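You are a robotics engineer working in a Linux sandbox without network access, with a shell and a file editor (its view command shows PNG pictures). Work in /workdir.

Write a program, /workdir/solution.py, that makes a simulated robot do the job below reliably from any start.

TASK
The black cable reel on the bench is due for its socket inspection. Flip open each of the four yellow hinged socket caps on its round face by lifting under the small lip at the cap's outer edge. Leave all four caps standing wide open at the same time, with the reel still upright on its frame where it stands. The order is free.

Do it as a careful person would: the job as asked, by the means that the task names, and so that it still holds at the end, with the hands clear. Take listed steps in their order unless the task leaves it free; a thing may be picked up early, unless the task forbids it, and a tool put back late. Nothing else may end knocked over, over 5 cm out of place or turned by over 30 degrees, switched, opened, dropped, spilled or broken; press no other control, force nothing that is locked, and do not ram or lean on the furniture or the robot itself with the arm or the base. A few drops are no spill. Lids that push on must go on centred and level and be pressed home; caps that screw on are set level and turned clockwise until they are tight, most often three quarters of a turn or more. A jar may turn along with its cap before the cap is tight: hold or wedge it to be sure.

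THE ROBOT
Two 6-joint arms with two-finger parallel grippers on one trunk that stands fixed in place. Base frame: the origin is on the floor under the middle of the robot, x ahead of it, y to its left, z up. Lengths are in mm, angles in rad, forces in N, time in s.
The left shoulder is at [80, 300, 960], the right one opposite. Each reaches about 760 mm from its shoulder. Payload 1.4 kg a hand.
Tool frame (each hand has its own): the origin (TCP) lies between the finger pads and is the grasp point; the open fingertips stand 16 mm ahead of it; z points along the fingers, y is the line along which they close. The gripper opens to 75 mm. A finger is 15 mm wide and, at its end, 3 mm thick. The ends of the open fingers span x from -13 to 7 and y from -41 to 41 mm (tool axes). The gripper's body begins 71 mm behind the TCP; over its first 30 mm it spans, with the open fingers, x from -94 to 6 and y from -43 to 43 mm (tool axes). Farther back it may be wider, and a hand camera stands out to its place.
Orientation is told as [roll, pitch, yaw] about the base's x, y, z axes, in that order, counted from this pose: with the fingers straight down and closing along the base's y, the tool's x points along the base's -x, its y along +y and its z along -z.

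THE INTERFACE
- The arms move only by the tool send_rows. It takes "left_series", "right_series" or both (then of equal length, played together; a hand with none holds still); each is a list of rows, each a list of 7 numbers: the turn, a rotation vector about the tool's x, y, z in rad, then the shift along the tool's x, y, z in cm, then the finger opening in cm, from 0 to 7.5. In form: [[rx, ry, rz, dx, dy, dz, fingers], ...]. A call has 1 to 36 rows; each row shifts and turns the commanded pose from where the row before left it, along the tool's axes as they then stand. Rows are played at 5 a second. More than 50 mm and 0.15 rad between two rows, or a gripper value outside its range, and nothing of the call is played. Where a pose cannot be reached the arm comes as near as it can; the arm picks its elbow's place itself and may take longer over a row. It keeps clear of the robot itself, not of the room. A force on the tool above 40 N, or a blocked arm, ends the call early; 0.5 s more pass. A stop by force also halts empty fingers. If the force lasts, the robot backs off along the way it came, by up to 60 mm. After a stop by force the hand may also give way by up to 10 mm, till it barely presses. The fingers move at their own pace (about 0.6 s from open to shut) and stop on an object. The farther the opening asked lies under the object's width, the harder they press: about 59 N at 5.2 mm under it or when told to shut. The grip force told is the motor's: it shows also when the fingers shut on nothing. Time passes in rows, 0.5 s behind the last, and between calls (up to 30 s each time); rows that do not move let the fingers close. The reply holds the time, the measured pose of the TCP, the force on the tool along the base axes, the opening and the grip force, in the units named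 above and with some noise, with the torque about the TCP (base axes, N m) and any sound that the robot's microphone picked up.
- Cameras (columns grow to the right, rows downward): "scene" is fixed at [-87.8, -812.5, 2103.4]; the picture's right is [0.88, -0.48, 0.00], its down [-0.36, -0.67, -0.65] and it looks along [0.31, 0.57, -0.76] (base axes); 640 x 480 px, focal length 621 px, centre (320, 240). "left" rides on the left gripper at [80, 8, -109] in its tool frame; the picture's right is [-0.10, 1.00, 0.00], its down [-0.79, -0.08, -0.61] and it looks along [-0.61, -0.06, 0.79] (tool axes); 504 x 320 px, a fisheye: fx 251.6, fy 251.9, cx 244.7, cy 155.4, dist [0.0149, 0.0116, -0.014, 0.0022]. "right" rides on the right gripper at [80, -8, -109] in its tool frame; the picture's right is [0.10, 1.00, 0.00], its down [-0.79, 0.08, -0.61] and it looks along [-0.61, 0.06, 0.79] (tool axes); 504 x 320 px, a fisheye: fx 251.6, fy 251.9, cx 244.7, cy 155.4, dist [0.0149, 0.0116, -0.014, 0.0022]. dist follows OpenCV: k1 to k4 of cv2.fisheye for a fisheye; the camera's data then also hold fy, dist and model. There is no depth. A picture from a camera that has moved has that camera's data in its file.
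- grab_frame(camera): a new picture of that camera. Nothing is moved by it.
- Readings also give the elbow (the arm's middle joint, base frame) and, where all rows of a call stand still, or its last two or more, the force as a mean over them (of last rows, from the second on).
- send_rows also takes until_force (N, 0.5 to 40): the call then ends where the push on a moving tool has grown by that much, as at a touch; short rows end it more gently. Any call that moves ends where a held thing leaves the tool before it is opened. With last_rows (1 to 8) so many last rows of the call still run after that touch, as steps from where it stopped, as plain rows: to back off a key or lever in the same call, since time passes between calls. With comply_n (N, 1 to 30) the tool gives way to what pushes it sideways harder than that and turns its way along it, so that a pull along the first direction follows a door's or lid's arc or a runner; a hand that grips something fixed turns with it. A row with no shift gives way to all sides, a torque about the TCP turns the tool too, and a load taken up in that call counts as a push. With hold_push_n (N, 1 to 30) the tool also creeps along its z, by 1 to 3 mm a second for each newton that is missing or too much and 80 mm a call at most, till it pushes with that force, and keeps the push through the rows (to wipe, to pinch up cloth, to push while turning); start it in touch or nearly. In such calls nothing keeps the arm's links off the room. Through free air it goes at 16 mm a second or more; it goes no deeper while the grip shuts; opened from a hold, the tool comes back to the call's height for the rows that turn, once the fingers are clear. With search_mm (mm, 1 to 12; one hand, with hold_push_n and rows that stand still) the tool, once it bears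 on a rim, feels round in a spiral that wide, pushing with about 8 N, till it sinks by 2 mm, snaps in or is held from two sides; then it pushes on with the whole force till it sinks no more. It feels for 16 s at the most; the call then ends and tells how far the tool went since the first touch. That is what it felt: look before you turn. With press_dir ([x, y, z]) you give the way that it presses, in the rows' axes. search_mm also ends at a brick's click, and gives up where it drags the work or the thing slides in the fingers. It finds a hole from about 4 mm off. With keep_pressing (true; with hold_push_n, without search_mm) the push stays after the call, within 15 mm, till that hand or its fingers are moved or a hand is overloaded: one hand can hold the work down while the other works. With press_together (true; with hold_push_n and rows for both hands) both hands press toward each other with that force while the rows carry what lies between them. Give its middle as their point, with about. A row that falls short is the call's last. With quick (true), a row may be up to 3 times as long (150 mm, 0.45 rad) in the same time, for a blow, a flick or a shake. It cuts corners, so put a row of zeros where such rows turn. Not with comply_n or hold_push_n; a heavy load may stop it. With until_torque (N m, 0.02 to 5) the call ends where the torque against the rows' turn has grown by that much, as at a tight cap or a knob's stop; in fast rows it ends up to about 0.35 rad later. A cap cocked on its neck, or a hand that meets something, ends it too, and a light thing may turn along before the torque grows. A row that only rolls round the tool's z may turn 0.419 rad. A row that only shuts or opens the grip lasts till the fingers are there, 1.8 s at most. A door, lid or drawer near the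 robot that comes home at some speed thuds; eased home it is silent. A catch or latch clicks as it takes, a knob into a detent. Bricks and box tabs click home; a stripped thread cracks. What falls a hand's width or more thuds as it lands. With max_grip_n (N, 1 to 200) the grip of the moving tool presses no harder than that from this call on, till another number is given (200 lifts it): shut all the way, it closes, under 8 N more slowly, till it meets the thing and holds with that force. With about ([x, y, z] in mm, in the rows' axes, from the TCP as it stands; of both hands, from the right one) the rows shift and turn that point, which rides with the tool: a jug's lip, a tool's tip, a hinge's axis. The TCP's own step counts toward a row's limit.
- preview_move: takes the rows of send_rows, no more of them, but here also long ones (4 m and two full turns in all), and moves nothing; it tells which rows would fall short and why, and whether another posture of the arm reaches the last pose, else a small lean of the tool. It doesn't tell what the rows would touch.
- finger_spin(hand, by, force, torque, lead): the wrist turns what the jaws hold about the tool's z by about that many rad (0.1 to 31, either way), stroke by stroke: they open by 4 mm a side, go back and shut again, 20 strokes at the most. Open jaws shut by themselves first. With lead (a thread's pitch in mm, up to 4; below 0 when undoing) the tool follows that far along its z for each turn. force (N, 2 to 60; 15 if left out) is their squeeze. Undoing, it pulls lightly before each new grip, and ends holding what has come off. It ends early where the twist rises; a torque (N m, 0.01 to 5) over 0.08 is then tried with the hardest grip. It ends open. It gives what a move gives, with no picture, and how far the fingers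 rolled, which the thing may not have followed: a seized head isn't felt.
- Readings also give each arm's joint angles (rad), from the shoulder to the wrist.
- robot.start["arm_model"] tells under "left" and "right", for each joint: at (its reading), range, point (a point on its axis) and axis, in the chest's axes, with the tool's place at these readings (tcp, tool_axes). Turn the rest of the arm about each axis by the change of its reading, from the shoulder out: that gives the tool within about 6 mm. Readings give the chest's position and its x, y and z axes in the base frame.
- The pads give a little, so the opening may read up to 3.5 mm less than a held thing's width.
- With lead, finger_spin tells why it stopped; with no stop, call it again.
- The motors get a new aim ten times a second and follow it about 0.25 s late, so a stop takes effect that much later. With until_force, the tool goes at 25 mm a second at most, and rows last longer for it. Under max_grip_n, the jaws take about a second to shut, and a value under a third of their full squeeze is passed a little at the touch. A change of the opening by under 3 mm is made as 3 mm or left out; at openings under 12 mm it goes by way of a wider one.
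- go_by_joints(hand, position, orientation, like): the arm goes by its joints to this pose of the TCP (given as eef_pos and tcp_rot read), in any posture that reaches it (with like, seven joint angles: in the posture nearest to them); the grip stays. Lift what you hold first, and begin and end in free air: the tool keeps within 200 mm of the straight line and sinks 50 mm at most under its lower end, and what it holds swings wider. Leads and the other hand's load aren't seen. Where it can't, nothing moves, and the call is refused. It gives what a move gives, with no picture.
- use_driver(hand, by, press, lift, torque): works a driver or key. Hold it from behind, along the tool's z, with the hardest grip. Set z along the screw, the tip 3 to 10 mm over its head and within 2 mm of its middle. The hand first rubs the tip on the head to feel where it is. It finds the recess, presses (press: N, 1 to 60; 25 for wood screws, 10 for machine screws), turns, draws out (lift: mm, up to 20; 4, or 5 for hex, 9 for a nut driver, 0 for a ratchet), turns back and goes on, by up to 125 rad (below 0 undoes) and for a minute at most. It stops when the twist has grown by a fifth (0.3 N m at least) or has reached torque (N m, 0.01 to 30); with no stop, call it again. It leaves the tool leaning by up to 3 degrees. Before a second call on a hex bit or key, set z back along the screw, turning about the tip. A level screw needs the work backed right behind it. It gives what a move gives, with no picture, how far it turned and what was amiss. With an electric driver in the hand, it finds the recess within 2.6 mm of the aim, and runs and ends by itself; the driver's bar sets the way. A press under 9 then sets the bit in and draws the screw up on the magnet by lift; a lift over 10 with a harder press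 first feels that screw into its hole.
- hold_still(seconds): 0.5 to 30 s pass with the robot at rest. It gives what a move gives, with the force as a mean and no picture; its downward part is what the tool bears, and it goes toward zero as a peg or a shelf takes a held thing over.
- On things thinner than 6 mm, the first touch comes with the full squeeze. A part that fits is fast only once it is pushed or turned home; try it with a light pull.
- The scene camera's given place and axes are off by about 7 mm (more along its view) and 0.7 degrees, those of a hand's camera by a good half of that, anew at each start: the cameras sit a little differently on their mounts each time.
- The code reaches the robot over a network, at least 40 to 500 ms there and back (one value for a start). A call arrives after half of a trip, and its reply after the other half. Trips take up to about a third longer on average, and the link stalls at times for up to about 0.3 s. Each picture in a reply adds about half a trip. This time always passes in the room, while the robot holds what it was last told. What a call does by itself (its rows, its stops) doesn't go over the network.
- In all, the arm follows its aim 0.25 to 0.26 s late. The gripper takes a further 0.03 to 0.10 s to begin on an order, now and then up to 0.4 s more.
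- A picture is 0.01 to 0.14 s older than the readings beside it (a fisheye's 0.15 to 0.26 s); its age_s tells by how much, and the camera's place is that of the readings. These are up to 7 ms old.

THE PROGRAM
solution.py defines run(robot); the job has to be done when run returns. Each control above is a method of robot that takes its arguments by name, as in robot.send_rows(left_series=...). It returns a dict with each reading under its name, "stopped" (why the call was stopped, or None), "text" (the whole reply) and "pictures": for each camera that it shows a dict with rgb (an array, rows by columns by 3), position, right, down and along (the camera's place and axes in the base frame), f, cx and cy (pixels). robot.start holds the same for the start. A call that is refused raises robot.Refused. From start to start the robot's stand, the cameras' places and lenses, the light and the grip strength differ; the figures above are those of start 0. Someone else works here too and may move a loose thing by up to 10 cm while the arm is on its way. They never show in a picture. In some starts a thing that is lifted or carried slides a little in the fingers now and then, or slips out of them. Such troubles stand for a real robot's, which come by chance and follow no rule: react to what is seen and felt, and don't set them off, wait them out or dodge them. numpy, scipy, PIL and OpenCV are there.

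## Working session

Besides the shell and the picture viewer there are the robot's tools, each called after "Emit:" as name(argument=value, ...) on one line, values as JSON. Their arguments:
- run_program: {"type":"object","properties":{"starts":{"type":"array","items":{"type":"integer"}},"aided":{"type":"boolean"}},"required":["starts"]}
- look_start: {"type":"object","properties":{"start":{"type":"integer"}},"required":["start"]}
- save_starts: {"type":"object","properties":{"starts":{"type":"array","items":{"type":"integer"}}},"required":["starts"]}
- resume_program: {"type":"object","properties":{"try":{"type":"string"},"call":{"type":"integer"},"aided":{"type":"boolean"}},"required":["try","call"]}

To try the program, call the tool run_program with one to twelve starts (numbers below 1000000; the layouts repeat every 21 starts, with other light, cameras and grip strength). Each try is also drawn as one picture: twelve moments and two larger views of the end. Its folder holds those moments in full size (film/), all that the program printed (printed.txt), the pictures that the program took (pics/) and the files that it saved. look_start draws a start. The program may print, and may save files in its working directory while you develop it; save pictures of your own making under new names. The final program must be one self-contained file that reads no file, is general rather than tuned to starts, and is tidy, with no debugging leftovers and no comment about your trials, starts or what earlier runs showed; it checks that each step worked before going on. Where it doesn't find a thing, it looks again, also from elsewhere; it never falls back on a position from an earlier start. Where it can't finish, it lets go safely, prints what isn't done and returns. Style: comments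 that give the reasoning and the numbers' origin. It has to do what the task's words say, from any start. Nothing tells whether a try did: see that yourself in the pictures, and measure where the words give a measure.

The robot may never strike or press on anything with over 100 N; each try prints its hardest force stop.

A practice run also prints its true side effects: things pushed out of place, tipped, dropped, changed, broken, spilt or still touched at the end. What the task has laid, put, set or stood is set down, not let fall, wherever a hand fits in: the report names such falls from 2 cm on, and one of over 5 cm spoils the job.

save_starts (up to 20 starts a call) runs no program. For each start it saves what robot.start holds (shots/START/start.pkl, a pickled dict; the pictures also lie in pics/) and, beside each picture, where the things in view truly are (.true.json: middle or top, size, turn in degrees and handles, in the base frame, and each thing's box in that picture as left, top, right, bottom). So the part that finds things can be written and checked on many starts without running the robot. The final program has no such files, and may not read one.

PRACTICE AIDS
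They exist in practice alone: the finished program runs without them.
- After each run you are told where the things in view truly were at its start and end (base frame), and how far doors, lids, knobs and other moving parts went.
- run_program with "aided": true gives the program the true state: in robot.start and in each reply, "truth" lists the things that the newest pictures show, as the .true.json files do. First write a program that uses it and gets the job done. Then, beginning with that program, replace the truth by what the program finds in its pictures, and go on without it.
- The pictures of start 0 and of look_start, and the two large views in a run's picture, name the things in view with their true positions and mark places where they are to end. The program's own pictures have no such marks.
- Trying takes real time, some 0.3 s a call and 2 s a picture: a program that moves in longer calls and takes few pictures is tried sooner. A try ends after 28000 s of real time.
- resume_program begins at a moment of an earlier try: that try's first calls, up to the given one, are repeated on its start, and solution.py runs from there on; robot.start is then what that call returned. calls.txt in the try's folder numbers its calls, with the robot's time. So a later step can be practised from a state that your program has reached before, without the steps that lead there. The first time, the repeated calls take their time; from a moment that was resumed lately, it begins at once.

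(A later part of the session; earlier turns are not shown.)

View /workdir/view/a.png

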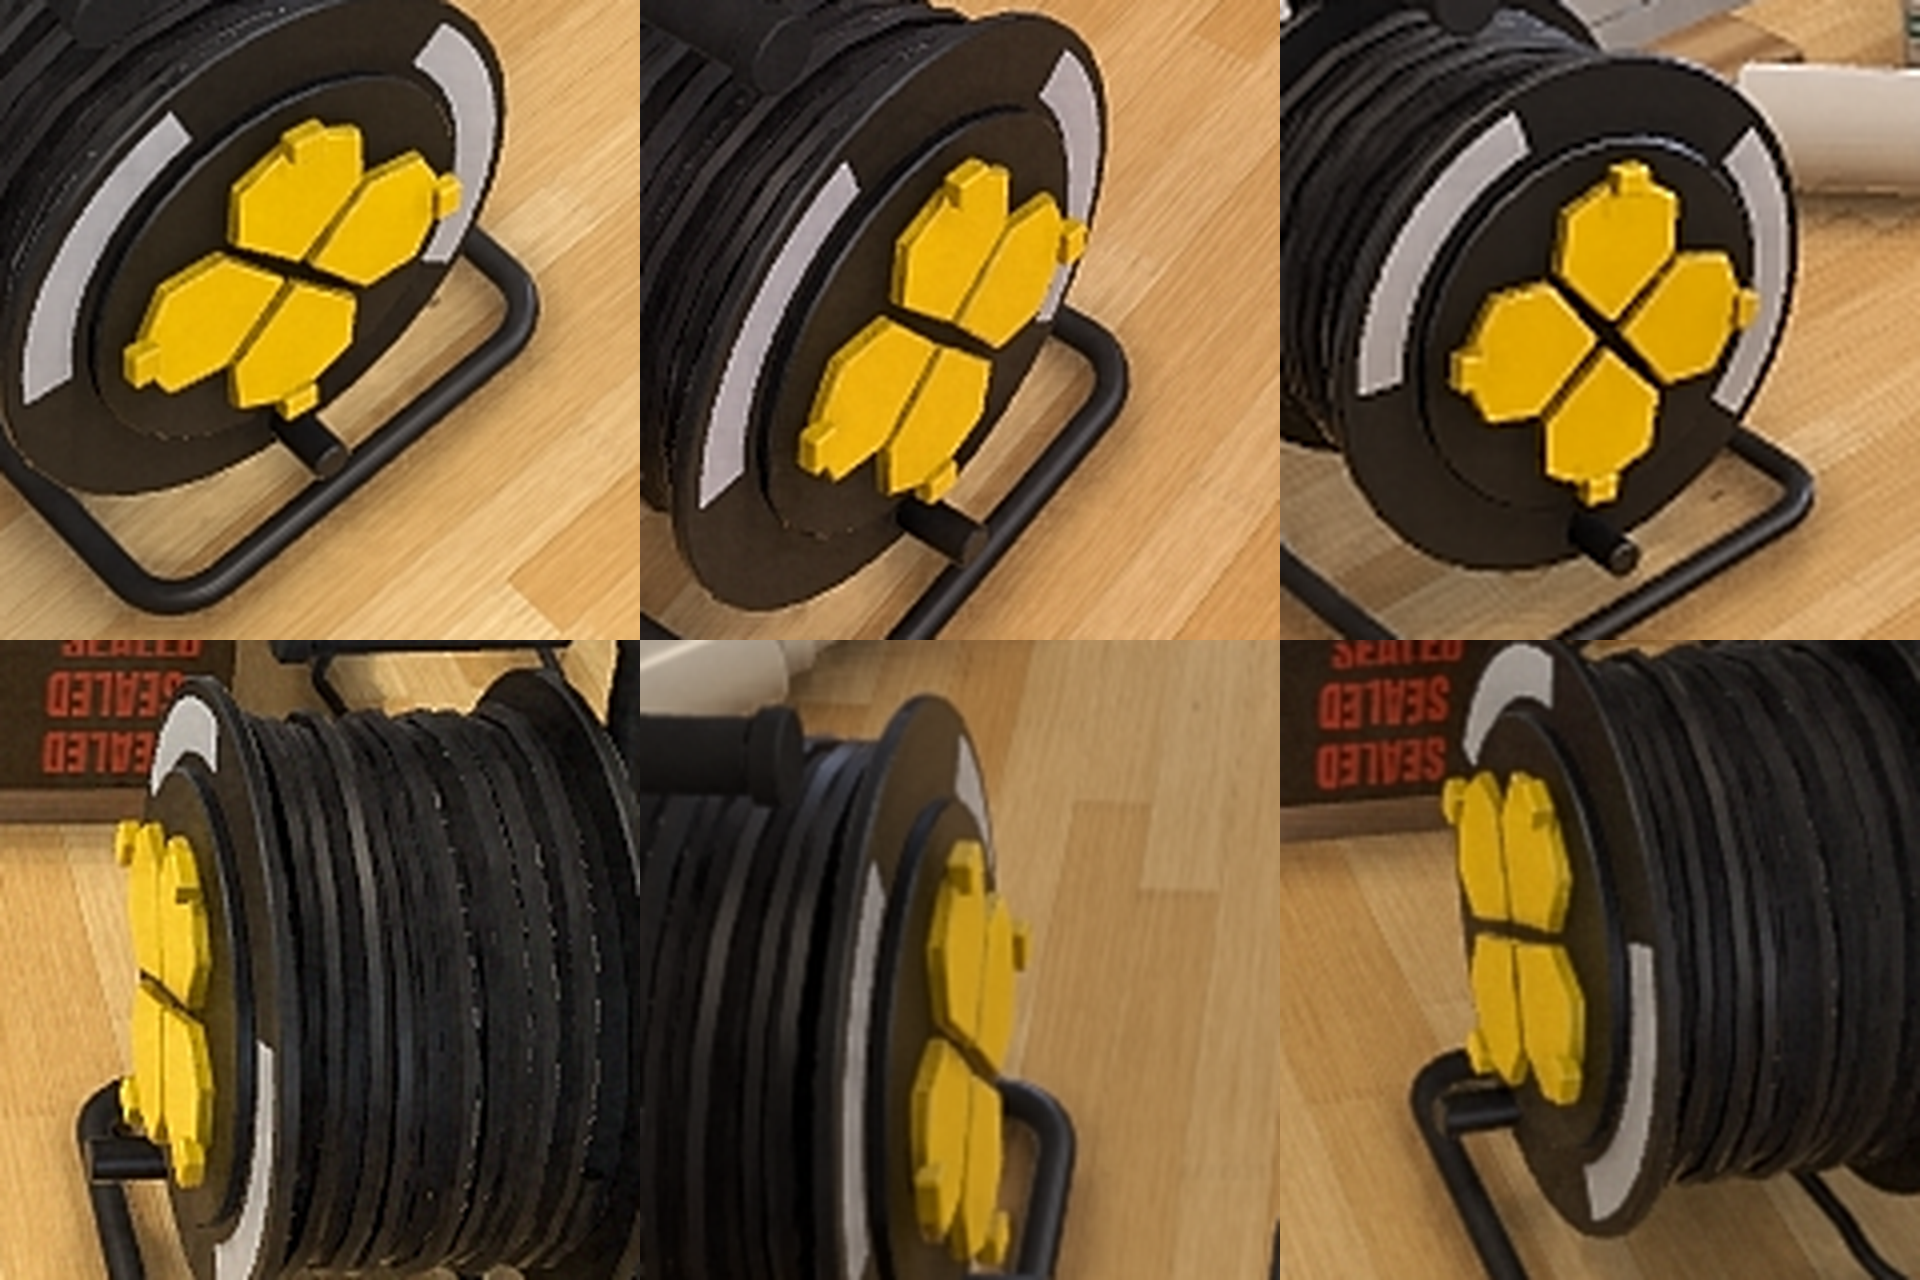

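View /workdir/view/b.png

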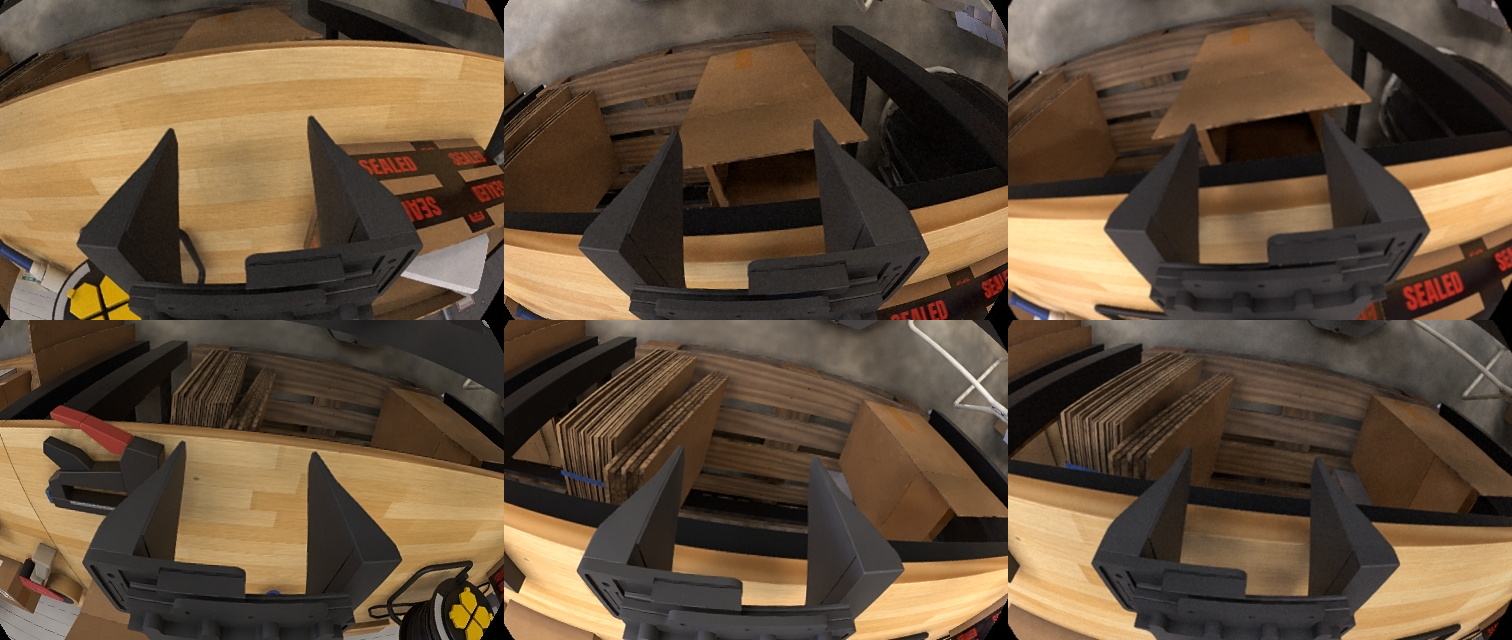

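```bash
cd /workdir; cat > tools/kin.py <<'E'
import numpy as np, pickle
from scipy.spatial.transform import Rotation as Rot
from scipy.optimize import least_squares
R0=np.diag([-1.,1,-1])
def rv(v): return Rot.from_rotvec(v).as_matrix()
def unit(v): v=np.asarray(v,float); return v/np.linalg.norm(v)
class Arm:
    def __init__(s,start,hand):
        m=start['arm_model'][hand]
        s.at=np.array(m['at']); s.rng=np.array(m['range']); s.pt=np.array(m['point']); s.ax=np.array(m['axis'])
        s.tcp=np.array(m['tcp']); 
        u,_,vt=np.linalg.svd(np.array(m['tool_axes']).T); s.R=u@vt
        s.chest=np.array(start['chest position']); s.free=[0,1,3,4,5,6]
    def fk(s,q,all=False):
        R=np.eye(3); t=s.chest.copy(); P=[];A=[]
        for i in s.free:
            a=unit(s.ax[i]); P.append(R@s.pt[i]+t); A.append(R@a)
            Ri=rv(a*(q[i]-s.at[i])); t=t+R@(s.pt[i]-Ri@s.pt[i]); R=R@Ri
        if all: return R@s.tcp+t,R@s.R,np.array(P),np.array(A)
        return R@s.tcp+t,R@s.R
    def ik(s,p,R,q0=None,n=60):
        q=np.array(s.at if q0 is None else q0,float)
        for k in range(n):
            p1,R1,P,A=s.fk(q,True)
            e=np.r_[(p-p1)/200,Rot.from_matrix(R@R1.T).as_rotvec()]
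            if np.linalg.norm(e)<1e-4: break
            J=np.vstack([np.cross(A,p1-P).T/200,A.T])
            d=np.linalg.solve(J.T@J+1e-3*np.eye(6),J.T@e); d*=min(1,0.4/np.abs(d).max())
            q[s.free]+=d; q=np.clip(q,s.rng[:,0],s.rng[:,1])
        return q,np.linalg.norm(e)*200
    def margin(s,q): return np.minimum(q-s.rng[:,0],s.rng[:,1]-q)[s.free].min()
def frame(z,x):
    z=unit(z); x=unit(np.array(x)-z*np.dot(x,z)); return np.c_[x,np.cross(z,x),z]
E
cat > tools/reach.py <<'E'
import sys; sys.path.insert(0,'tools')
from kin import *
st=pickle.load(open('shots/0/start.pkl','rb'))
np.set_printoptions(precision=2,suppress=True,linewidth=200)
for hand in ['left','right']:
    a=Arm(st,hand)
    for fx in [560,660]:
      for k in range(4):
        ang=np.radians(-15.5-90*k); u=np.array([0,np.sin(ang),np.cos(ang)]); t=np.cross([1,0,0],u)
        p=np.array([fx,80,1052])+75*u
        out=[]
        for tilt in [0,20,40,60]:
            z=np.array([1,0,0])*np.cos(np.radians(tilt))-u*np.sin(np.radians(tilt))
            s=''
            for nm,x in [('in',-u),('out',u),('+t',t),('-t',-t)]:
                R=frame(z,x)
                best=None
                for q0 in [[0,0.3,0,1.5,0,1.57,0],[0.5,0.3,0,1.5,-.5,1.57,1.5],[0.5,0.3,0,1.5,-.5,1.57,-1.5]]:
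                    q,e=a.ik(p-16*z,R,q0)
                    if e<1: best=q;break
                s+=f'{nm}:{a.margin(best):.2f} ' if best is not None else f'{nm}:---- '
            out.append(f'{tilt}[{s}]')
        print(hand,fx,['top','right','bottom','left'][k],' '.join(out))
E
python3 tools/reach.py
```

```text
left 560 top 0[in:0.87 out:---- +t:0.76 -t:0.22 ] 20[in:0.83 out:---- +t:0.52 -t:0.55 ] 40[in:---- out:---- +t:0.28 -t:---- ] 60[in:---- out:---- +t:---- -t:---- ]
left 560 right 0[in:0.22 out:0.63 +t:0.77 -t:---- ] 20[in:0.01 out:0.39 +t:0.37 -t:---- ] 40[in:---- out:---- +t:---- -t:---- ] 60[in:---- out:---- +t:---- -t:---- ]
left 560 bottom 0[in:---- out:0.51 +t:0.22 -t:0.34 ] 20[in:---- out:---- +t:---- -t:---- ] 40[in:---- out:---- +t:---- -t:---- ] 60[in:---- out:---- +t:---- -t:---- ]
left 560 left 0[in:0.72 out:0.22 +t:---- -t:0.86 ] 20[in:0.76 out:0.24 +t:---- -t:0.95 ] 40[in:0.83 out:0.19 +t:---- -t:0.99 ] 60[in:0.50 out:0.01 +t:---- -t:0.56 ]
left 660 top 0[in:0.99 out:---- +t:0.76 -t:0.22 ] 20[in:---- out:---- +t:0.57 -t:0.48 ] 40[in:---- out:---- +t:---- -t:---- ] 60[in:---- out:---- +t:---- -t:---- ]
left 660 right 0[in:0.22 out:0.76 +t:0.91 -t:---- ] 20[in:0.07 out:0.56 +t:0.50 -t:---- ] 40[in:---- out:0.21 +t:---- -t:---- ] 60[in:---- out:---- +t:---- -t:---- ]
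left 660 bottom 0[in:---- out:0.69 +t:0.22 -t:0.55 ] 20[in:---- out:0.07 +t:0.05 -t:0.00 ] 40[in:---- out:---- +t:---- -t:---- ] 60[in:---- out:---- +t:---- -t:---- ]
left 660 left 0[in:0.76 out:0.22 +t:---- -t:0.96 ] 20[in:0.76 out:0.23 +t:---- -t:1.13 ] 40[in:0.83 out:0.18 +t:---- -t:0.97 ] 60[in:0.51 out:0.01 +t:---- -t:0.56 ]
right 560 top 0[in:0.70 out:---- +t:0.63 -t:0.22 ] 20[in:0.86 out:---- +t:0.73 -t:---- ] 40[in:---- out:---- +t:---- -t:---- ] 60[in:---- out:---- +t:---- -t:---- ]
right 560 right 0[in:0.22 out:0.70 +t:0.79 -t:---- ] 20[in:0.25 out:0.49 +t:0.56 -t:---- ] 40[in:0.23 out:0.29 +t:0.41 -t:---- ] 60[in:0.14 out:0.14 +t:0.28 -t:---- ]
right 560 bottom 0[in:---- out:0.65 +t:0.22 -t:0.59 ] 20[in:---- out:0.03 +t:---- -t:0.21 ] 40[in:---- out:---- +t:---- -t:---- ] 60[in:---- out:---- +t:---- -t:---- ]
right 560 left 0[in:0.53 out:0.22 +t:---- -t:0.59 ] 20[in:---- out:---- +t:---- -t:---- ] 40[in:---- out:---- +t:---- -t:---- ] 60[in:---- out:---- +t:---- -t:---- ]
right 660 top 0[in:0.78 out:---- +t:0.21 -t:0.22 ] 20[in:---- out:---- +t:---- -t:0.02 ] 40[in:---- out:---- +t:---- -t:---- ] 60[in:---- out:---- +t:---- -t:---- ]
right 660 right 0[in:0.22 out:0.76 +t:0.92 -t:---- ] 20[in:0.24 out:0.69 +t:0.75 -t:---- ] 40[in:0.21 out:0.50 +t:0.61 -t:---- ] 60[in:0.12 out:0.37 +t:0.53 -t:---- ]
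right 660 bottom 0[in:---- out:0.79 +t:0.22 -t:0.32 ] 20[in:---- out:0.44 +t:0.33 -t:---- ] 40[in:---- out:---- +t:---- -t:---- ] 60[in:---- out:---- +t:---- -t:---- ]
right 660 left 0[in:---- out:0.22 +t:---- -t:---- ] 20[in:---- out:---- +t:---- -t:---- ] 40[in:---- out:---- +t:---- -t:---- ] 60[in:---- out:---- +t:---- -t:---- ]
```

```bash
cd /workdir; cat > tools/exp_head.py <<'E'
import numpy as np, pickle, time
from scipy.spatial.transform import Rotation as Rot
np.set_printoptions(precision=3,suppress=True,linewidth=200)
R0=np.diag([-1.,1,-1])
def rv(v): return Rot.from_rotvec(v).as_matrix()
def unit(v): v=np.asarray(v,float); return v/np.linalg.norm(v)
def frame(z,x):
    z=unit(z); x=unit(np.array(x)-z*np.dot(x,z)); return np.c_[x,np.cross(z,x),z]
def rpy(R): return Rot.from_matrix(R@R0).as_euler('xyz').tolist()
class X:
    def __init__(s,robot):
        s.r=robot; s.last=robot.start; s.log=[('start',robot.start)]
        s.w={h:robot.start[h+'_width'] for h in ('left','right')}
    def pose(s,h): return np.array(s.last[h+'_eef_pos']),Rot.from_euler('xyz',s.last[h+'_tcp_rot']).as_matrix()@R0
    def call(s,name,tag='',**k):
        try: o=getattr(s.r,name)(**k)
        except s.r.Refused as e:
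            print('REFUSED',name,tag,e); return None
        s.log.append((name+':'+tag,o))
        if 'left_eef_pos' in o or 'right_eef_pos' in o: s.last={**s.last,**o}
        return o
    def show(s,h,tag=''):
        l=s.last; print(tag,h,'t',l['clock'],l[h+'_eef_pos'],l[h+'_tcp_rot'],'F',l[h+'_wrist_force'],'w',l[h+'_width'],'q',l[h+'_joint angles'],l.get('stopped'))
    def move(s,h,p,R,w=None,step=25,tag='',**k):
        p0,Q=s.pose(h)
        if w is not None: s.w[h]=w
        d=np.array(p)-p0; r=Rot.from_matrix(Q.T@R).as_rotvec()
        n=int(max(1,np.ceil(np.linalg.norm(d)/step),np.ceil(np.linalg.norm(r)/0.12)))
        rows=[]
        for i in range(n):
            rows.append([*(r/n),*(Q.T@d/n/10),s.w[h]/10]); Q=Q@rv(r/n)
        rows.append([0,0,0,0,0,0,s.w[h]/10])
        o=s.call('send_rows',tag,**{h+'_series':[[float(v) for v in r] for r in rows]},**k)
        p1,R1=s.pose(h); print(tag,'err',p1-p,np.degrees(Rot.from_matrix(R1@R.T).as_rotvec())); s.show(h,tag); return o
    def joints(s,h,p,R,tag='',**k):
        o=s.call('go_by_joints',tag,hand=h,position=[float(v) for v in p],orientation=rpy(R),**k)
        p1,R1=s.pose(h); print(tag,'err',p1-p,np.degrees(Rot.from_matrix(R1@R.T).as_rotvec())); s.show(h,tag); return o
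    def grab(s,c,tag=''): return s.call('grab_frame',tag,camera=c)
    def save(s): pickle.dump(s.log,open('log.pkl','wb'))
E
cat > tools/e1.py <<'E'
def run(robot):
    x=X(robot)
    C=np.array([560,80,1052.])
    fwd=frame([1,0,0],[0,0,-1])
    o=x.move('left',[340,200,1090],frame([1,0,-.3],[0,0,-1]),tag='a'); print(o['text']); print(o.keys(),o['pictures'].keys())
    o=x.grab('left'); print(o.keys(),o['text'])
    x.move('left',[450,80,1100],frame([1,0,-.5],[0,0,-1]),tag='b'); x.grab('left','b')
    x.move('left',[500,80,1070],frame([1,0,-.5],[0,0,-1]),tag='c'); x.grab('left','c')
    x.move('left',[510,80,1052],fwd,tag='d'); x.grab('left','d')
    x.move('left',[520,80,1130],fwd,tag='e'); x.grab('left','e')
    x.move('left',[520,80,1130],fwd,w=0,tag='f'); x.grab('left','f')
    for i in range(2):
        o=x.call('send_rows',left_series=[[0,0,0,0,0,0,0]]*2); x.show('left','zero')
    o=x.call('send_rows',left_series=[[0,0,0,0,0,-1,0],[0,0,0,0,0,0,0]]); x.show('left','back10')
    o=x.call('send_rows',left_series=[[0,0,0,0,0,1,0],[0,0,0,0,0,0,0]]); x.show('left','fwd10')
    o=x.call('send_rows',left_series=[[0,0,0,-.3,0,0,0],[0,0,0,0,0,0,0]]); x.show('left','up3')
    o=x.call('send_rows',left_series=[[0,0,0,-.3,0,0,0],[0,0,0,0,0,0,0]]); x.show('left','up3')
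    o=x.call('send_rows',left_series=[[0,0,0,-.3,0,0,0],[0,0,0,0,0,0,0]]); x.show('left','up3')
    o=x.call('send_rows',left_series=[[0,0,0,.3,0,0,0],[0,0,0,0,0,0,0]]); x.show('left','dn3')
    o=x.call('send_rows',left_series=[[0,0,0,.3,0,0,0],[0,0,0,0,0,0,0]]); x.show('left','dn3')
    o=x.call('send_rows',left_series=[[0,0,0,.3,0,0,0],[0,0,0,0,0,0,0]]); x.show('left','dn3')
    # right camera from the side
    x.move('right',[400,-200,1090],frame([1,1,-.3],[0,0,-1]),tag='r0'); x.grab('right','r0')
    x.move('right',[490,-40,1110],frame([0.3,1,-.55],[0,0,-1]),tag='r1'); x.grab('right','r1')
    x.move('right',[510,0,1110],frame([0.2,1,-.55],[0,0,-1]),tag='r2'); x.grab('right','r2')
    x.move('left',[500,80,1130],fwd,w=75,tag='g'); x.grab('right','g')
    x.move('left',[500,80,1130],frame([1,0,0],[0,1,0]),w=75,tag='h'); x.grab('right','h'); x.grab('left','h')
    x.move('left',[500,80,1130],frame([1,0,0],[0,1,0]),w=0,tag='i'); x.grab('right','i')
    x.move('left',[420,200,1130],fwd,w=75,tag='j'); x.grab('right','j')
    x.move('right',[520,-10,1060],frame([0.2,1,-.55],[0,0,-1]),tag='r3'); x.grab('right','r3')
    x.grab('scene')
    x.save()
E
cat tools/exp_head.py tools/e1.py > solution.py
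```

```text
(no output)
```

Emit:
run_program(starts=[0], aided=true)

```text
start 0: the program ran to its end; ended at 45 s after 40 calls; force stops 0; side effects: cable reel drum is still touched; picture: runs/003_start0/film.png
truly, at the start (base frame, mm): cable reel first socket flap middle [560.0, 68.0, 1096.0], turned to 0.1 degrees (shut 0.0, open 95.0); cable reel second socket flap middle [560.0, 36.0, 1041.0], turned to -0.0 degrees (shut 0.0, open 95.0); cable reel third socket flap middle [560.0, 91.0, 1009.0], turned to -0.0 degrees (shut 0.0, open 95.0); cable reel fourth socket flap middle [560.0, 123.0, 1064.0], turned to 0.0 degrees (shut 0.0, open 95.0); staple gun lever middle [288.0, -629.0, 914.0], turned to -0.0 degrees (shut 0.0, open 22.0); staple gun middle [359.0, -649.0, 914.0], turned -90.0 degrees; moulded foam insert middle [540.0, 535.0, 1006.0], turned -93.0 degrees; black-taped carton middle [545.0, 535.0, 980.0], turned -93.0 degrees; staple gun magazine slider middle [403.0, -753.0, 914.0], slid to 0.0 (shut 0.0, open 90.0); tall carton long front flap middle [344.0, 304.0, 653.0], turned to 96.0 degrees (shut 0.0, open 190.0); cable reel drum middle [637.0, 80.0, 1052.0], turned to 0.2 degrees (shut 0.0, open 360.0); black-taped carton long back flap middle [646.0, 530.0, 1079.0], turned to 42.0 degrees (shut 0.0, open 190.0); cable reel middle [643.0, 80.0, 1058.0], turned -90.0 degrees
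truly, at the end (base frame, mm): cable reel first socket flap middle [560.0, 67.0, 1095.0], turned to 0.1 degrees (shut 0.0, open 95.0); cable reel second socket flap middle [560.0, 37.0, 1040.0], turned to -0.0 degrees (shut 0.0, open 95.0); cable reel third socket flap middle [560.0, 92.0, 1009.0], turned to -0.0 degrees (shut 0.0, open 95.0); cable reel fourth socket flap middle [560.0, 123.0, 1065.0], turned to 0.0 degrees (shut 0.0, open 95.0); cable reel drum middle [637.0, 80.0, 1052.0], turned to 0.6 degrees (shut 0.0, open 360.0); cable reel middle [643.0, 80.0, 1058.0], turned -90.0 degrees; stretch film dispenser middle [719.0, -287.0, 936.0], turned -52.0 degrees; stretch film dispenser film roll middle [779.0, -240.0, 936.0], turned to -0.0 degrees (shut 0.0, open 360.0); moulded foam insert middle [540.0, 535.0, 1006.0], turned -93.0 degrees; black-taped carton middle [545.0, 535.0, 980.0], turned -93.0 degrees; black-taped carton long back flap middle [646.0, 530.0, 1079.0], turned to 42.0 degrees (shut 0.0, open 190.0); timber batten middle [930.0, -110.0, 911.0], turned -90.0 degrees
truly, parts that move: cable reel first socket flap turns from 0 (shut) to 95 (open) degrees: 0.1 at the start, 0.1 to 0.1 on the way, 0.1 at the end; cable reel second socket flap turns from 0 (shut) to 95 (open) degrees: -0 at the start, -0 to -0 on the way, -0 at the end; cable reel third socket flap turns from 0 (shut) to 95 (open) degrees: -0 at the start, -0 to -0 on the way, -0 at the end; cable reel fourth socket flap turns from 0 (shut) to 95 (open) degrees: 0 at the start, 0 to 0 on the way, 0 at the end; staple gun lever turns from 0 (shut) to 22 (open) degrees: -0 at the start, -0 to -0 on the way, -0 at the end; staple gun magazine slider slides from 0 (shut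) to 90 (open) mm: 0 at the start, 0 to 0 on the way, 0 at the end; tall carton long front flap turns from 0 (shut) to 190 (open) degrees: 96 at the start, 96 to 96 on the way, 96 at the end; cable reel drum turns from 0 (shut) to 360 (open) degrees: 0.2 at the start, 0.2 to 0.6 on the way, 0.6 at the end
t 17.5 [515.1, 81.2, 1135.7] [-2.691, -1.562, 2.693] F [-5.0, 2.0, -0.6] w 0.0 q [0.649, 0.077, 0.0, 1.916, -0.431, 2.222, -0.002] None
up3 left t 18.6 [516.4, 81.3, 1140.4] [-2.585, -1.553, 2.587] F [-3.7, 2.9, -2.0] w 0.0 q [0.648, 0.077, 0.0, 1.906, -0.429, 2.22, -0.002] None
up3 left t 19.7 [516.6, 81.1, 1142.3] [-2.59, -1.554, 2.592] F [-3.1, 2.8, -1.8] w 0.0 q [0.648, 0.077, 0.0, 1.897, -0.419, 2.22, -0.002] None
up3 left t 20.8 [516.7, 81.4, 1142.7] [-2.62, -1.559, 2.623] F [-1.9, 1.9, -1.7] w 0.0 q [0.648, 0.075, 0.0, 1.892, -0.412, 2.22, -0.002] None
dn3 left t 21.8 [516.6, 81.2, 1142.6] [-2.618, -1.559, 2.62] F [-1.2, 1.1, -0.4] w 0.0 q [0.648, 0.077, 0.0, 1.892, -0.412, 2.22, -0.002] None
dn3 left t 22.9 [516.5, 80.8, 1143.4] [-2.581, -1.553, 2.583] F [0.5, 0.5, 1.6] w 0.0 q [0.648, 0.077, 0.0, 1.892, -0.417, 2.22, -0.002] None
dn3 left t 24.0 [516.3, 81.4, 1140.5] [-2.592, -1.555, 2.595] F [0.1, -0.9, 1.9] w 0.0 q [0.648, 0.077, 0.0, 1.904, -0.426, 2.22, -0.002] None
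r0 err [ 0.1 -1.6  5.8] [-0.182 -0.287 -0.389]
r0 right t 27.5 [400.1, -201.6, 1095.8] [-0.028, -1.363, 0.806] F [-0.4, -1.3, 1.2] w 75.0 q [-0.04, -0.44, 0.0, 2.267, 0.042, 0.775, -0.222] None
r1 err [-1.6  0.5 -3.5] [ 0.191  0.026 -0.039]
r1 right t 30.3 [488.4, -39.5, 1106.5] [0.003, -1.089, 1.276] F [-9.2, -1.9, -5.3] w 75.0 q [0.34, 0.377, 0.0, 1.169, 0.75, 0.773, -0.564] None
r2 err [ 1.7 -1.1  0.2] [ 0.1   -0.324 -0.177]
r2 right t 32.0 [511.7, -1.1, 1110.2] [-0.011, -1.079, 1.38] F [-12.6, -4.6, -6.5] w 75.0 q [0.391, 0.653, 0.0, 0.71, 0.972, 0.752, -0.616] None
g err [ 4.9 -0.2 -8. ] [0.878 0.967 0.057]
g left t 33.4 [504.9, 79.8, 1122.0] [0.738, -1.548, -0.737] F [3.0, -0.4, -0.1] w 74.8 q [0.67, 0.059, 0.0, 1.963, -0.431, 2.243, -0.002] None
h err [-3.2  1.9 11.5] [-1.604 -1.272  0.006]
h left t 37.1 [496.8, 81.9, 1141.5] [1.593, -0.028, -1.571] F [1.3, 1.5, 2.2] w 74.8 q [0.77, 0.171, 0.0, 1.977, -0.609, 2.34, -1.566] None
i err [-0.7 -0.6  0. ] [-0.    -0.126 -0.012]
i left t 38.7 [499.3, 79.4, 1130.0] [1.573, 0.0, -1.571] F [-0.5, 1.3, 0.2] w 0.0 q [0.77, 0.192, 0.0, 1.983, -0.607, 2.34, -1.573] None
j err [ 0.8 -1.   0.2] [0.618 0.015 0.115]
j left t 42.7 [420.8, 199.0, 1130.2] [1.548, -1.56, -1.546] F [2.5, -2.0, 1.8] w 75.0 q [0.482, -0.497, 0.0, 2.379, -0.309, 2.054, -0.01] None
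r3 err [-1.4  4.7 -5.6] [-0.138  1.063  0.694]
r3 right t 44.4 [518.6, -5.3, 1054.4] [0.037, -1.07, 1.353] F [5.8, 2.8, 3.1] w 75.0 q [0.374, 0.613, 0.0, 0.998, 0.768, 0.726, -0.644] None
```

```bash
cd /workdir; ls runs/003_start0 runs/003_start0/pics | head -120; head -60 runs/003_start0/printed.txt; cat runs/003_start0/calls.txt | head -20
```

```text
runs/003_start0:
calls.txt
film
film.png
log.pkl
pics
printed.txt
solution.py

runs/003_start0/pics:
000_left.json
000_left.png
000_right.json
000_right.png
000_scene.json
000_scene.png
002_left.json
002_left.png
005_left.json
005_left.png
007_left.json
007_left.png
009_left.json
009_left.png
012_left.json
012_left.png
014_left.json
014_left.png
029_right.json
029_right.png
031_right.json
031_right.png
033_right.json
033_right.png
036_right.json
036_right.png
038_right.json
038_right.png
039_left.json
039_left.png
042_right.json
042_right.png
044_right.json
044_right.png
047_right.json
047_right.png
048_scene.json
048_scene.png
a err [-0.7  1.4  0.5] [-0.32   0.476 -0.354]
a left t 3.0 [339.3, 201.4, 1090.5] [-0.019, -1.271, 0.012] F [1.3, -0.4, 1.9] w 75.0 q [0.63, -0.709, 0.0, 2.328, 0.314, 2.161, 0.215] None
clock: 3.0
left_eef_pos: [339.3, 201.4, 1090.5]
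left_tcp_rot: [-0.019, -1.271, 0.012]
left_wrist_force: [1.3, -0.4, 1.9]
left_torque: [0.02, 0.03, -0.04]
left_width: 75.0
left_gripper_force: 0.1
left_joint angles: [0.63, -0.709, 0.0, 2.328, 0.314, 2.161, 0.215]
left_elbow: [-62.9, 389.0, 1160.9]
right_eef_pos: [238.1, -460.7, 1034.2]
right_tcp_rot: [0.005, -0.009, -0.006]
right_wrist_force: [0.2, 0.6, -0.6]
right_torque: [0.02, -0.04, 0.02]
right_width: 75.0
right_gripper_force: 0.1
right_joint angles: [-0.632, 0.024, 0.0, 1.583, 1.529, 1.562, -0.627]
right_elbow: [81.1, -314.9, 1223.9]
left joints allow a turn about the tool's z of: [2.269, -1.92]
chest position: [-0.1, -0.1, 959.8]
chest axes: [[1.0, 0.0, 0.0], [0.0, 1.0, 0.0], [0.0, 0.0, 1.0]]
dict_keys(['stopped', 'text', 'clock', 'left_eef_pos', 'left_tcp_rot', 'left_wrist_force', 'left_torque', 'left_width', 'left_gripper_force', 'left_joint angles', 'left_elbow', 'right_eef_pos', 'right_tcp_rot', 'right_wrist_force', 'right_torque', 'right_width', 'right_gripper_force', 'right_joint angles', 'right_elbow', "left joints allow a turn about the tool's z of", 'chest position', 'chest axes', 'truth', 'pictures']) dict_keys([])
dict_keys(['stopped', 'text', 'taken', 'truth', 'pictures']) taken
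b err [ 1.4  0.6 -0.2] [ 0.179 -0.679  0.646]
b left t 5.6 [451.4, 80.6, 1099.8] [0.007, -1.119, 0.005] F [-0.3, 0.1, -0.3] w 75.0 q [0.703, 0.035, 0.0, 1.663, 0.443, 2.201, 0.36] None
c err [-3.4  0.6 -0.1] [0.286 0.466 0.104]
c left t 7.3 [496.6, 80.6, 1069.9] [0.011, -1.099, -0.008] F [-3.1, 2.6, -1.7] w 75.0 q [0.62, 0.166, 0.0, 1.632, 0.332, 2.115, 0.309] None
d err [ 4.2 -1.1  8.7] [-0.736 -0.786 -0.401]
d left t 9.2 [514.2, 78.9, 1060.7] [-2.393, -1.552, 2.386] F [-1.4, 1.7, 2.9] w 75.0 q [0.653, 0.173, 0.0, 2.129, -0.749, 2.217, 0.002] None
e err [  1.3  -3.8 -16.4] [ 1.021  1.222 -0.229]
e left t 11.0 [521.3, 76.2, 1113.6] [0.694, -1.543, -0.698] F [0.1, -0.2, -2.8] w 75.0 q [0.648, 0.12, 0.0, 1.925, -0.449, 2.213, -0.002] None
f err [-0.7 -1.1 -0.2] [ 0.189  0.108 -0.115]
f left t 12.9 [519.3, 78.9, 1129.8] [1.052, -1.567, -1.054] F [0.3, 0.1, -1.9] w 0.0 q [0.646, 0.098, 0.0, 1.906, -0.431, 2.217, -0.002] None
zero left t 14.2 [519.3, 78.9, 1130.0] [1.086, -1.567, -1.087] F [-0.2, -1.6, -1.3] w 0.0 q [0.646, 0.098, 0.0, 1.906, -0.429, 2.217, -0.002] None
zero left t 15.3 [519.3, 79.0, 1130.1] [1.115, -1.567, -1.115] F [0.3, -0.6, -2.1] w 0.0 q [0.646, 0.096, 0.0, 1.906, -0.429, 2.217, -0.002] None
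back10 left t 16.4 [511.9, 80.1, 1136.5] [-2.637, -1.562, 2.637] F [3.0, -1.7, 1.9] w 0.0 q [0.656, 0.068, 0.0, 1.923, -0.431, 2.229, -0.002] None
fwd10 left t 17.5 [515.1, 81.2, 1135.7] [-2.691, -1.562, 2.693] F [-5.0, 2.0, -0.6] w 0.0 q [0.649, 0.077, 0.0, 1.916, -0.431, 2.222, -0.002] None
up3 left t 18.6 [516.4, 81.3, 1140.4] [-2.585, -1.553, 2.587] F [-3.7, 2.9, -2.0] w 0.0 q [0.648, 0.077, 0.0, 1.906, -0.429, 2.22, -0.002] None
up3 left t 19.7 [516.6, 81.1, 1142.3] [-2.59, -1.554, 2.592] F [-3.1, 2.8, -1.8] w 0.0 q [0.648, 0.077, 0.0, 1.897, -0.419, 2.22, -0.002] None
up3 left t 20.8 [516.7, 81.4, 1142.7] [-2.62, -1.559, 2.623] F [-1.9, 1.9, -1.7] w 0.0 q [0.648, 0.075, 0.0, 1.892, -0.412, 2.22, -0.002] None
dn3 left t 21.8 [516.6, 81.2, 1142.6] [-2.618, -1.559, 2.62] F [-1.2, 1.1, -0.4] w 0.0 q [0.648, 0.077, 0.0, 1.892, -0.412, 2.22, -0.002] None
dn3 left t 22.9 [516.5, 80.8, 1143.4] [-2.581, -1.553, 2.583] F [0.5, 0.5, 1.6] w 0.0 q [0.648, 0.077, 0.0, 1.892, -0.417, 2.22, -0.002] None
dn3 left t 24.0 [516.3, 81.4, 1140.5] [-2.592, -1.555, 2.595] F [0.1, -0.9, 1.9] w 0.0 q [0.648, 0.077, 0.0, 1.904, -0.426, 2.22, -0.002] None
r0 err [ 0.1 -1.6  5.8] [-0.182 -0.287 -0.389]
r0 right t 27.5 [400.1, -201.6, 1095.8] [-0.028, -1.363, 0.806] F [-0.4, -1.3, 1.2] w 75.0 q [-0.04, -0.44, 0.0, 2.267, 0.042, 0.775, -0.222] None
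r1 err [-1.6  0.5 -3.5] [ 0.191  0.026 -0.039]
r1 right t 30.3 [488.4, -39.5, 1106.5] [0.003, -1.089, 1.276] F [-9.2, -1.9, -5.3] w 75.0 q [0.34, 0.377, 0.0, 1.169, 0.75, 0.773, -0.564] None
r2 err [ 1.7 -1.1  0.2] [ 0.1   -0.324 -0.177]
r2 right t 32.0 [511.7, -1.1, 1110.2] [-0.011, -1.079, 1.38] F [-12.6, -4.6, -6.5] w 75.0 q [0.391, 0.653, 0.0, 0.71, 0.972, 0.752, -0.616] None
g err [ 4.9 -0.2 -8. ] [0.878 0.967 0.057]
g left t 33.4 [504.9, 79.8, 1122.0] [0.738, -1.548, -0.737] F [3.0, -0.4, -0.1] w 74.8 q [0.67, 0.059, 0.0, 1.963, -0.431, 2.243, -0.002] None
h err [-3.2  1.9 11.5] [-1.604 -1.272  0.006]
h left t 37.1 [496.8, 81.9, 1141.5] [1.593, -0.028, -1.571] F [1.3, 1.5, 2.2] w 74.8 q [0.77, 0.171, 0.0, 1.977, -0.609, 2.34, -1.566] None
i err [-0.7 -0.6  0. ] [-0.    -0.126 -0.012]
i left t 38.7 [499.3, 79.4, 1130.0] [1.573, 0.0, -1.571] F [-0.5, 1.3, 0.2] w 0.0 q [0.77, 0.192, 0.0, 1.983, -0.607, 2.34, -1.573] None
j err [ 0.8 -1.   0.2] [0.618 0.015 0.115]
j left t 42.7 [420.8, 199.0, 1130.2] [1.548, -1.56, -1.546] F [2.5, -2.0, 1.8] w 75.0 q [0.482, -0.497, 0.0, 2.379, -0.309, 2.054, -0.01] None
r3 err [-1.4  4.7 -5.6] [-0.138  1.063  0.694]
r3 right t 44.4 [518.6, -5.3, 1054.4] [0.037, -1.07, 1.353] F [5.8, 2.8, 3.1] w 75.0 q [0.374, 0.613, 0.0, 0.998, 0.768, 0.726, -0.644] None
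1 3.0 s send_rows
2 3.2 s grab_frame
3 5.6 s send_rows
4 5.8 s grab_frame
5 7.3 s send_rows
6 7.5 s grab_frame
7 9.2 s send_rows
8 9.4 s grab_frame
9 11.0 s send_rows
10 11.2 s grab_frame
11 12.9 s send_rows
12 13.0 s grab_frame
13 14.2 s send_rows
14 15.3 s send_rows
15 16.4 s send_rows
16 17.5 s send_rows
17 18.6 s send_rows
18 19.7 s send_rows
19 20.8 s send_rows
20 21.8 s send_rows
```

View /workdir/runs/003_start0/film.png

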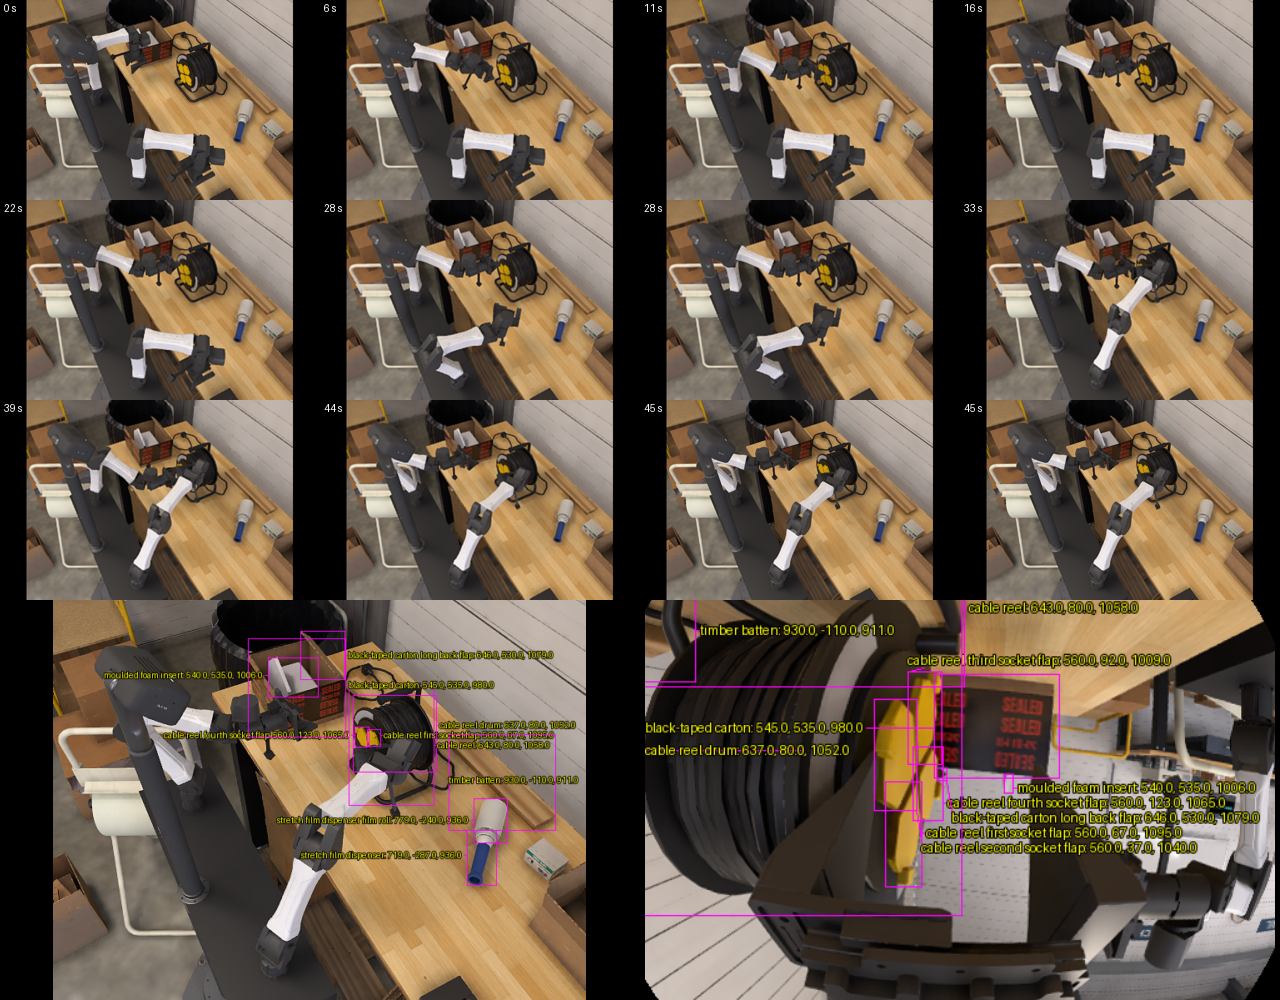

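```bash
cd /workdir; cat > tools/mont.py <<'E'
import sys,glob
from PIL import Image, ImageDraw
# mont.py out cols scale files...
out,cols,sc=sys.argv[1],int(sys.argv[2]),float(sys.argv[3]); fs=sys.argv[4:]
W,H=int(504*sc),int(320*sc)
im=Image.new('RGB',(W*cols,H*((len(fs)+cols-1)//cols)))
for i,f in enumerate(fs):
    a=Image.open(f).convert('RGB'); s=min(W/a.width,H/a.height); a=a.resize((int(a.width*s),int(a.height*s)),Image.LANCZOS)
    ImageDraw.Draw(a).text((5,5),f.split('/')[-1],fill=(0,255,0))
    im.paste(a,(W*(i%cols),H*(i//cols)))
im.save(out)
E
P=runs/003_start0/pics; python3 tools/mont.py view/a.png 2 1.8 $P/00[2579]_left.png $P/01[24]_left.png; python3 tools/mont.py view/b.png 2 1.8 $P/03[368]_right.png $P/04[247]_right.png
```

```text
(no output)
```

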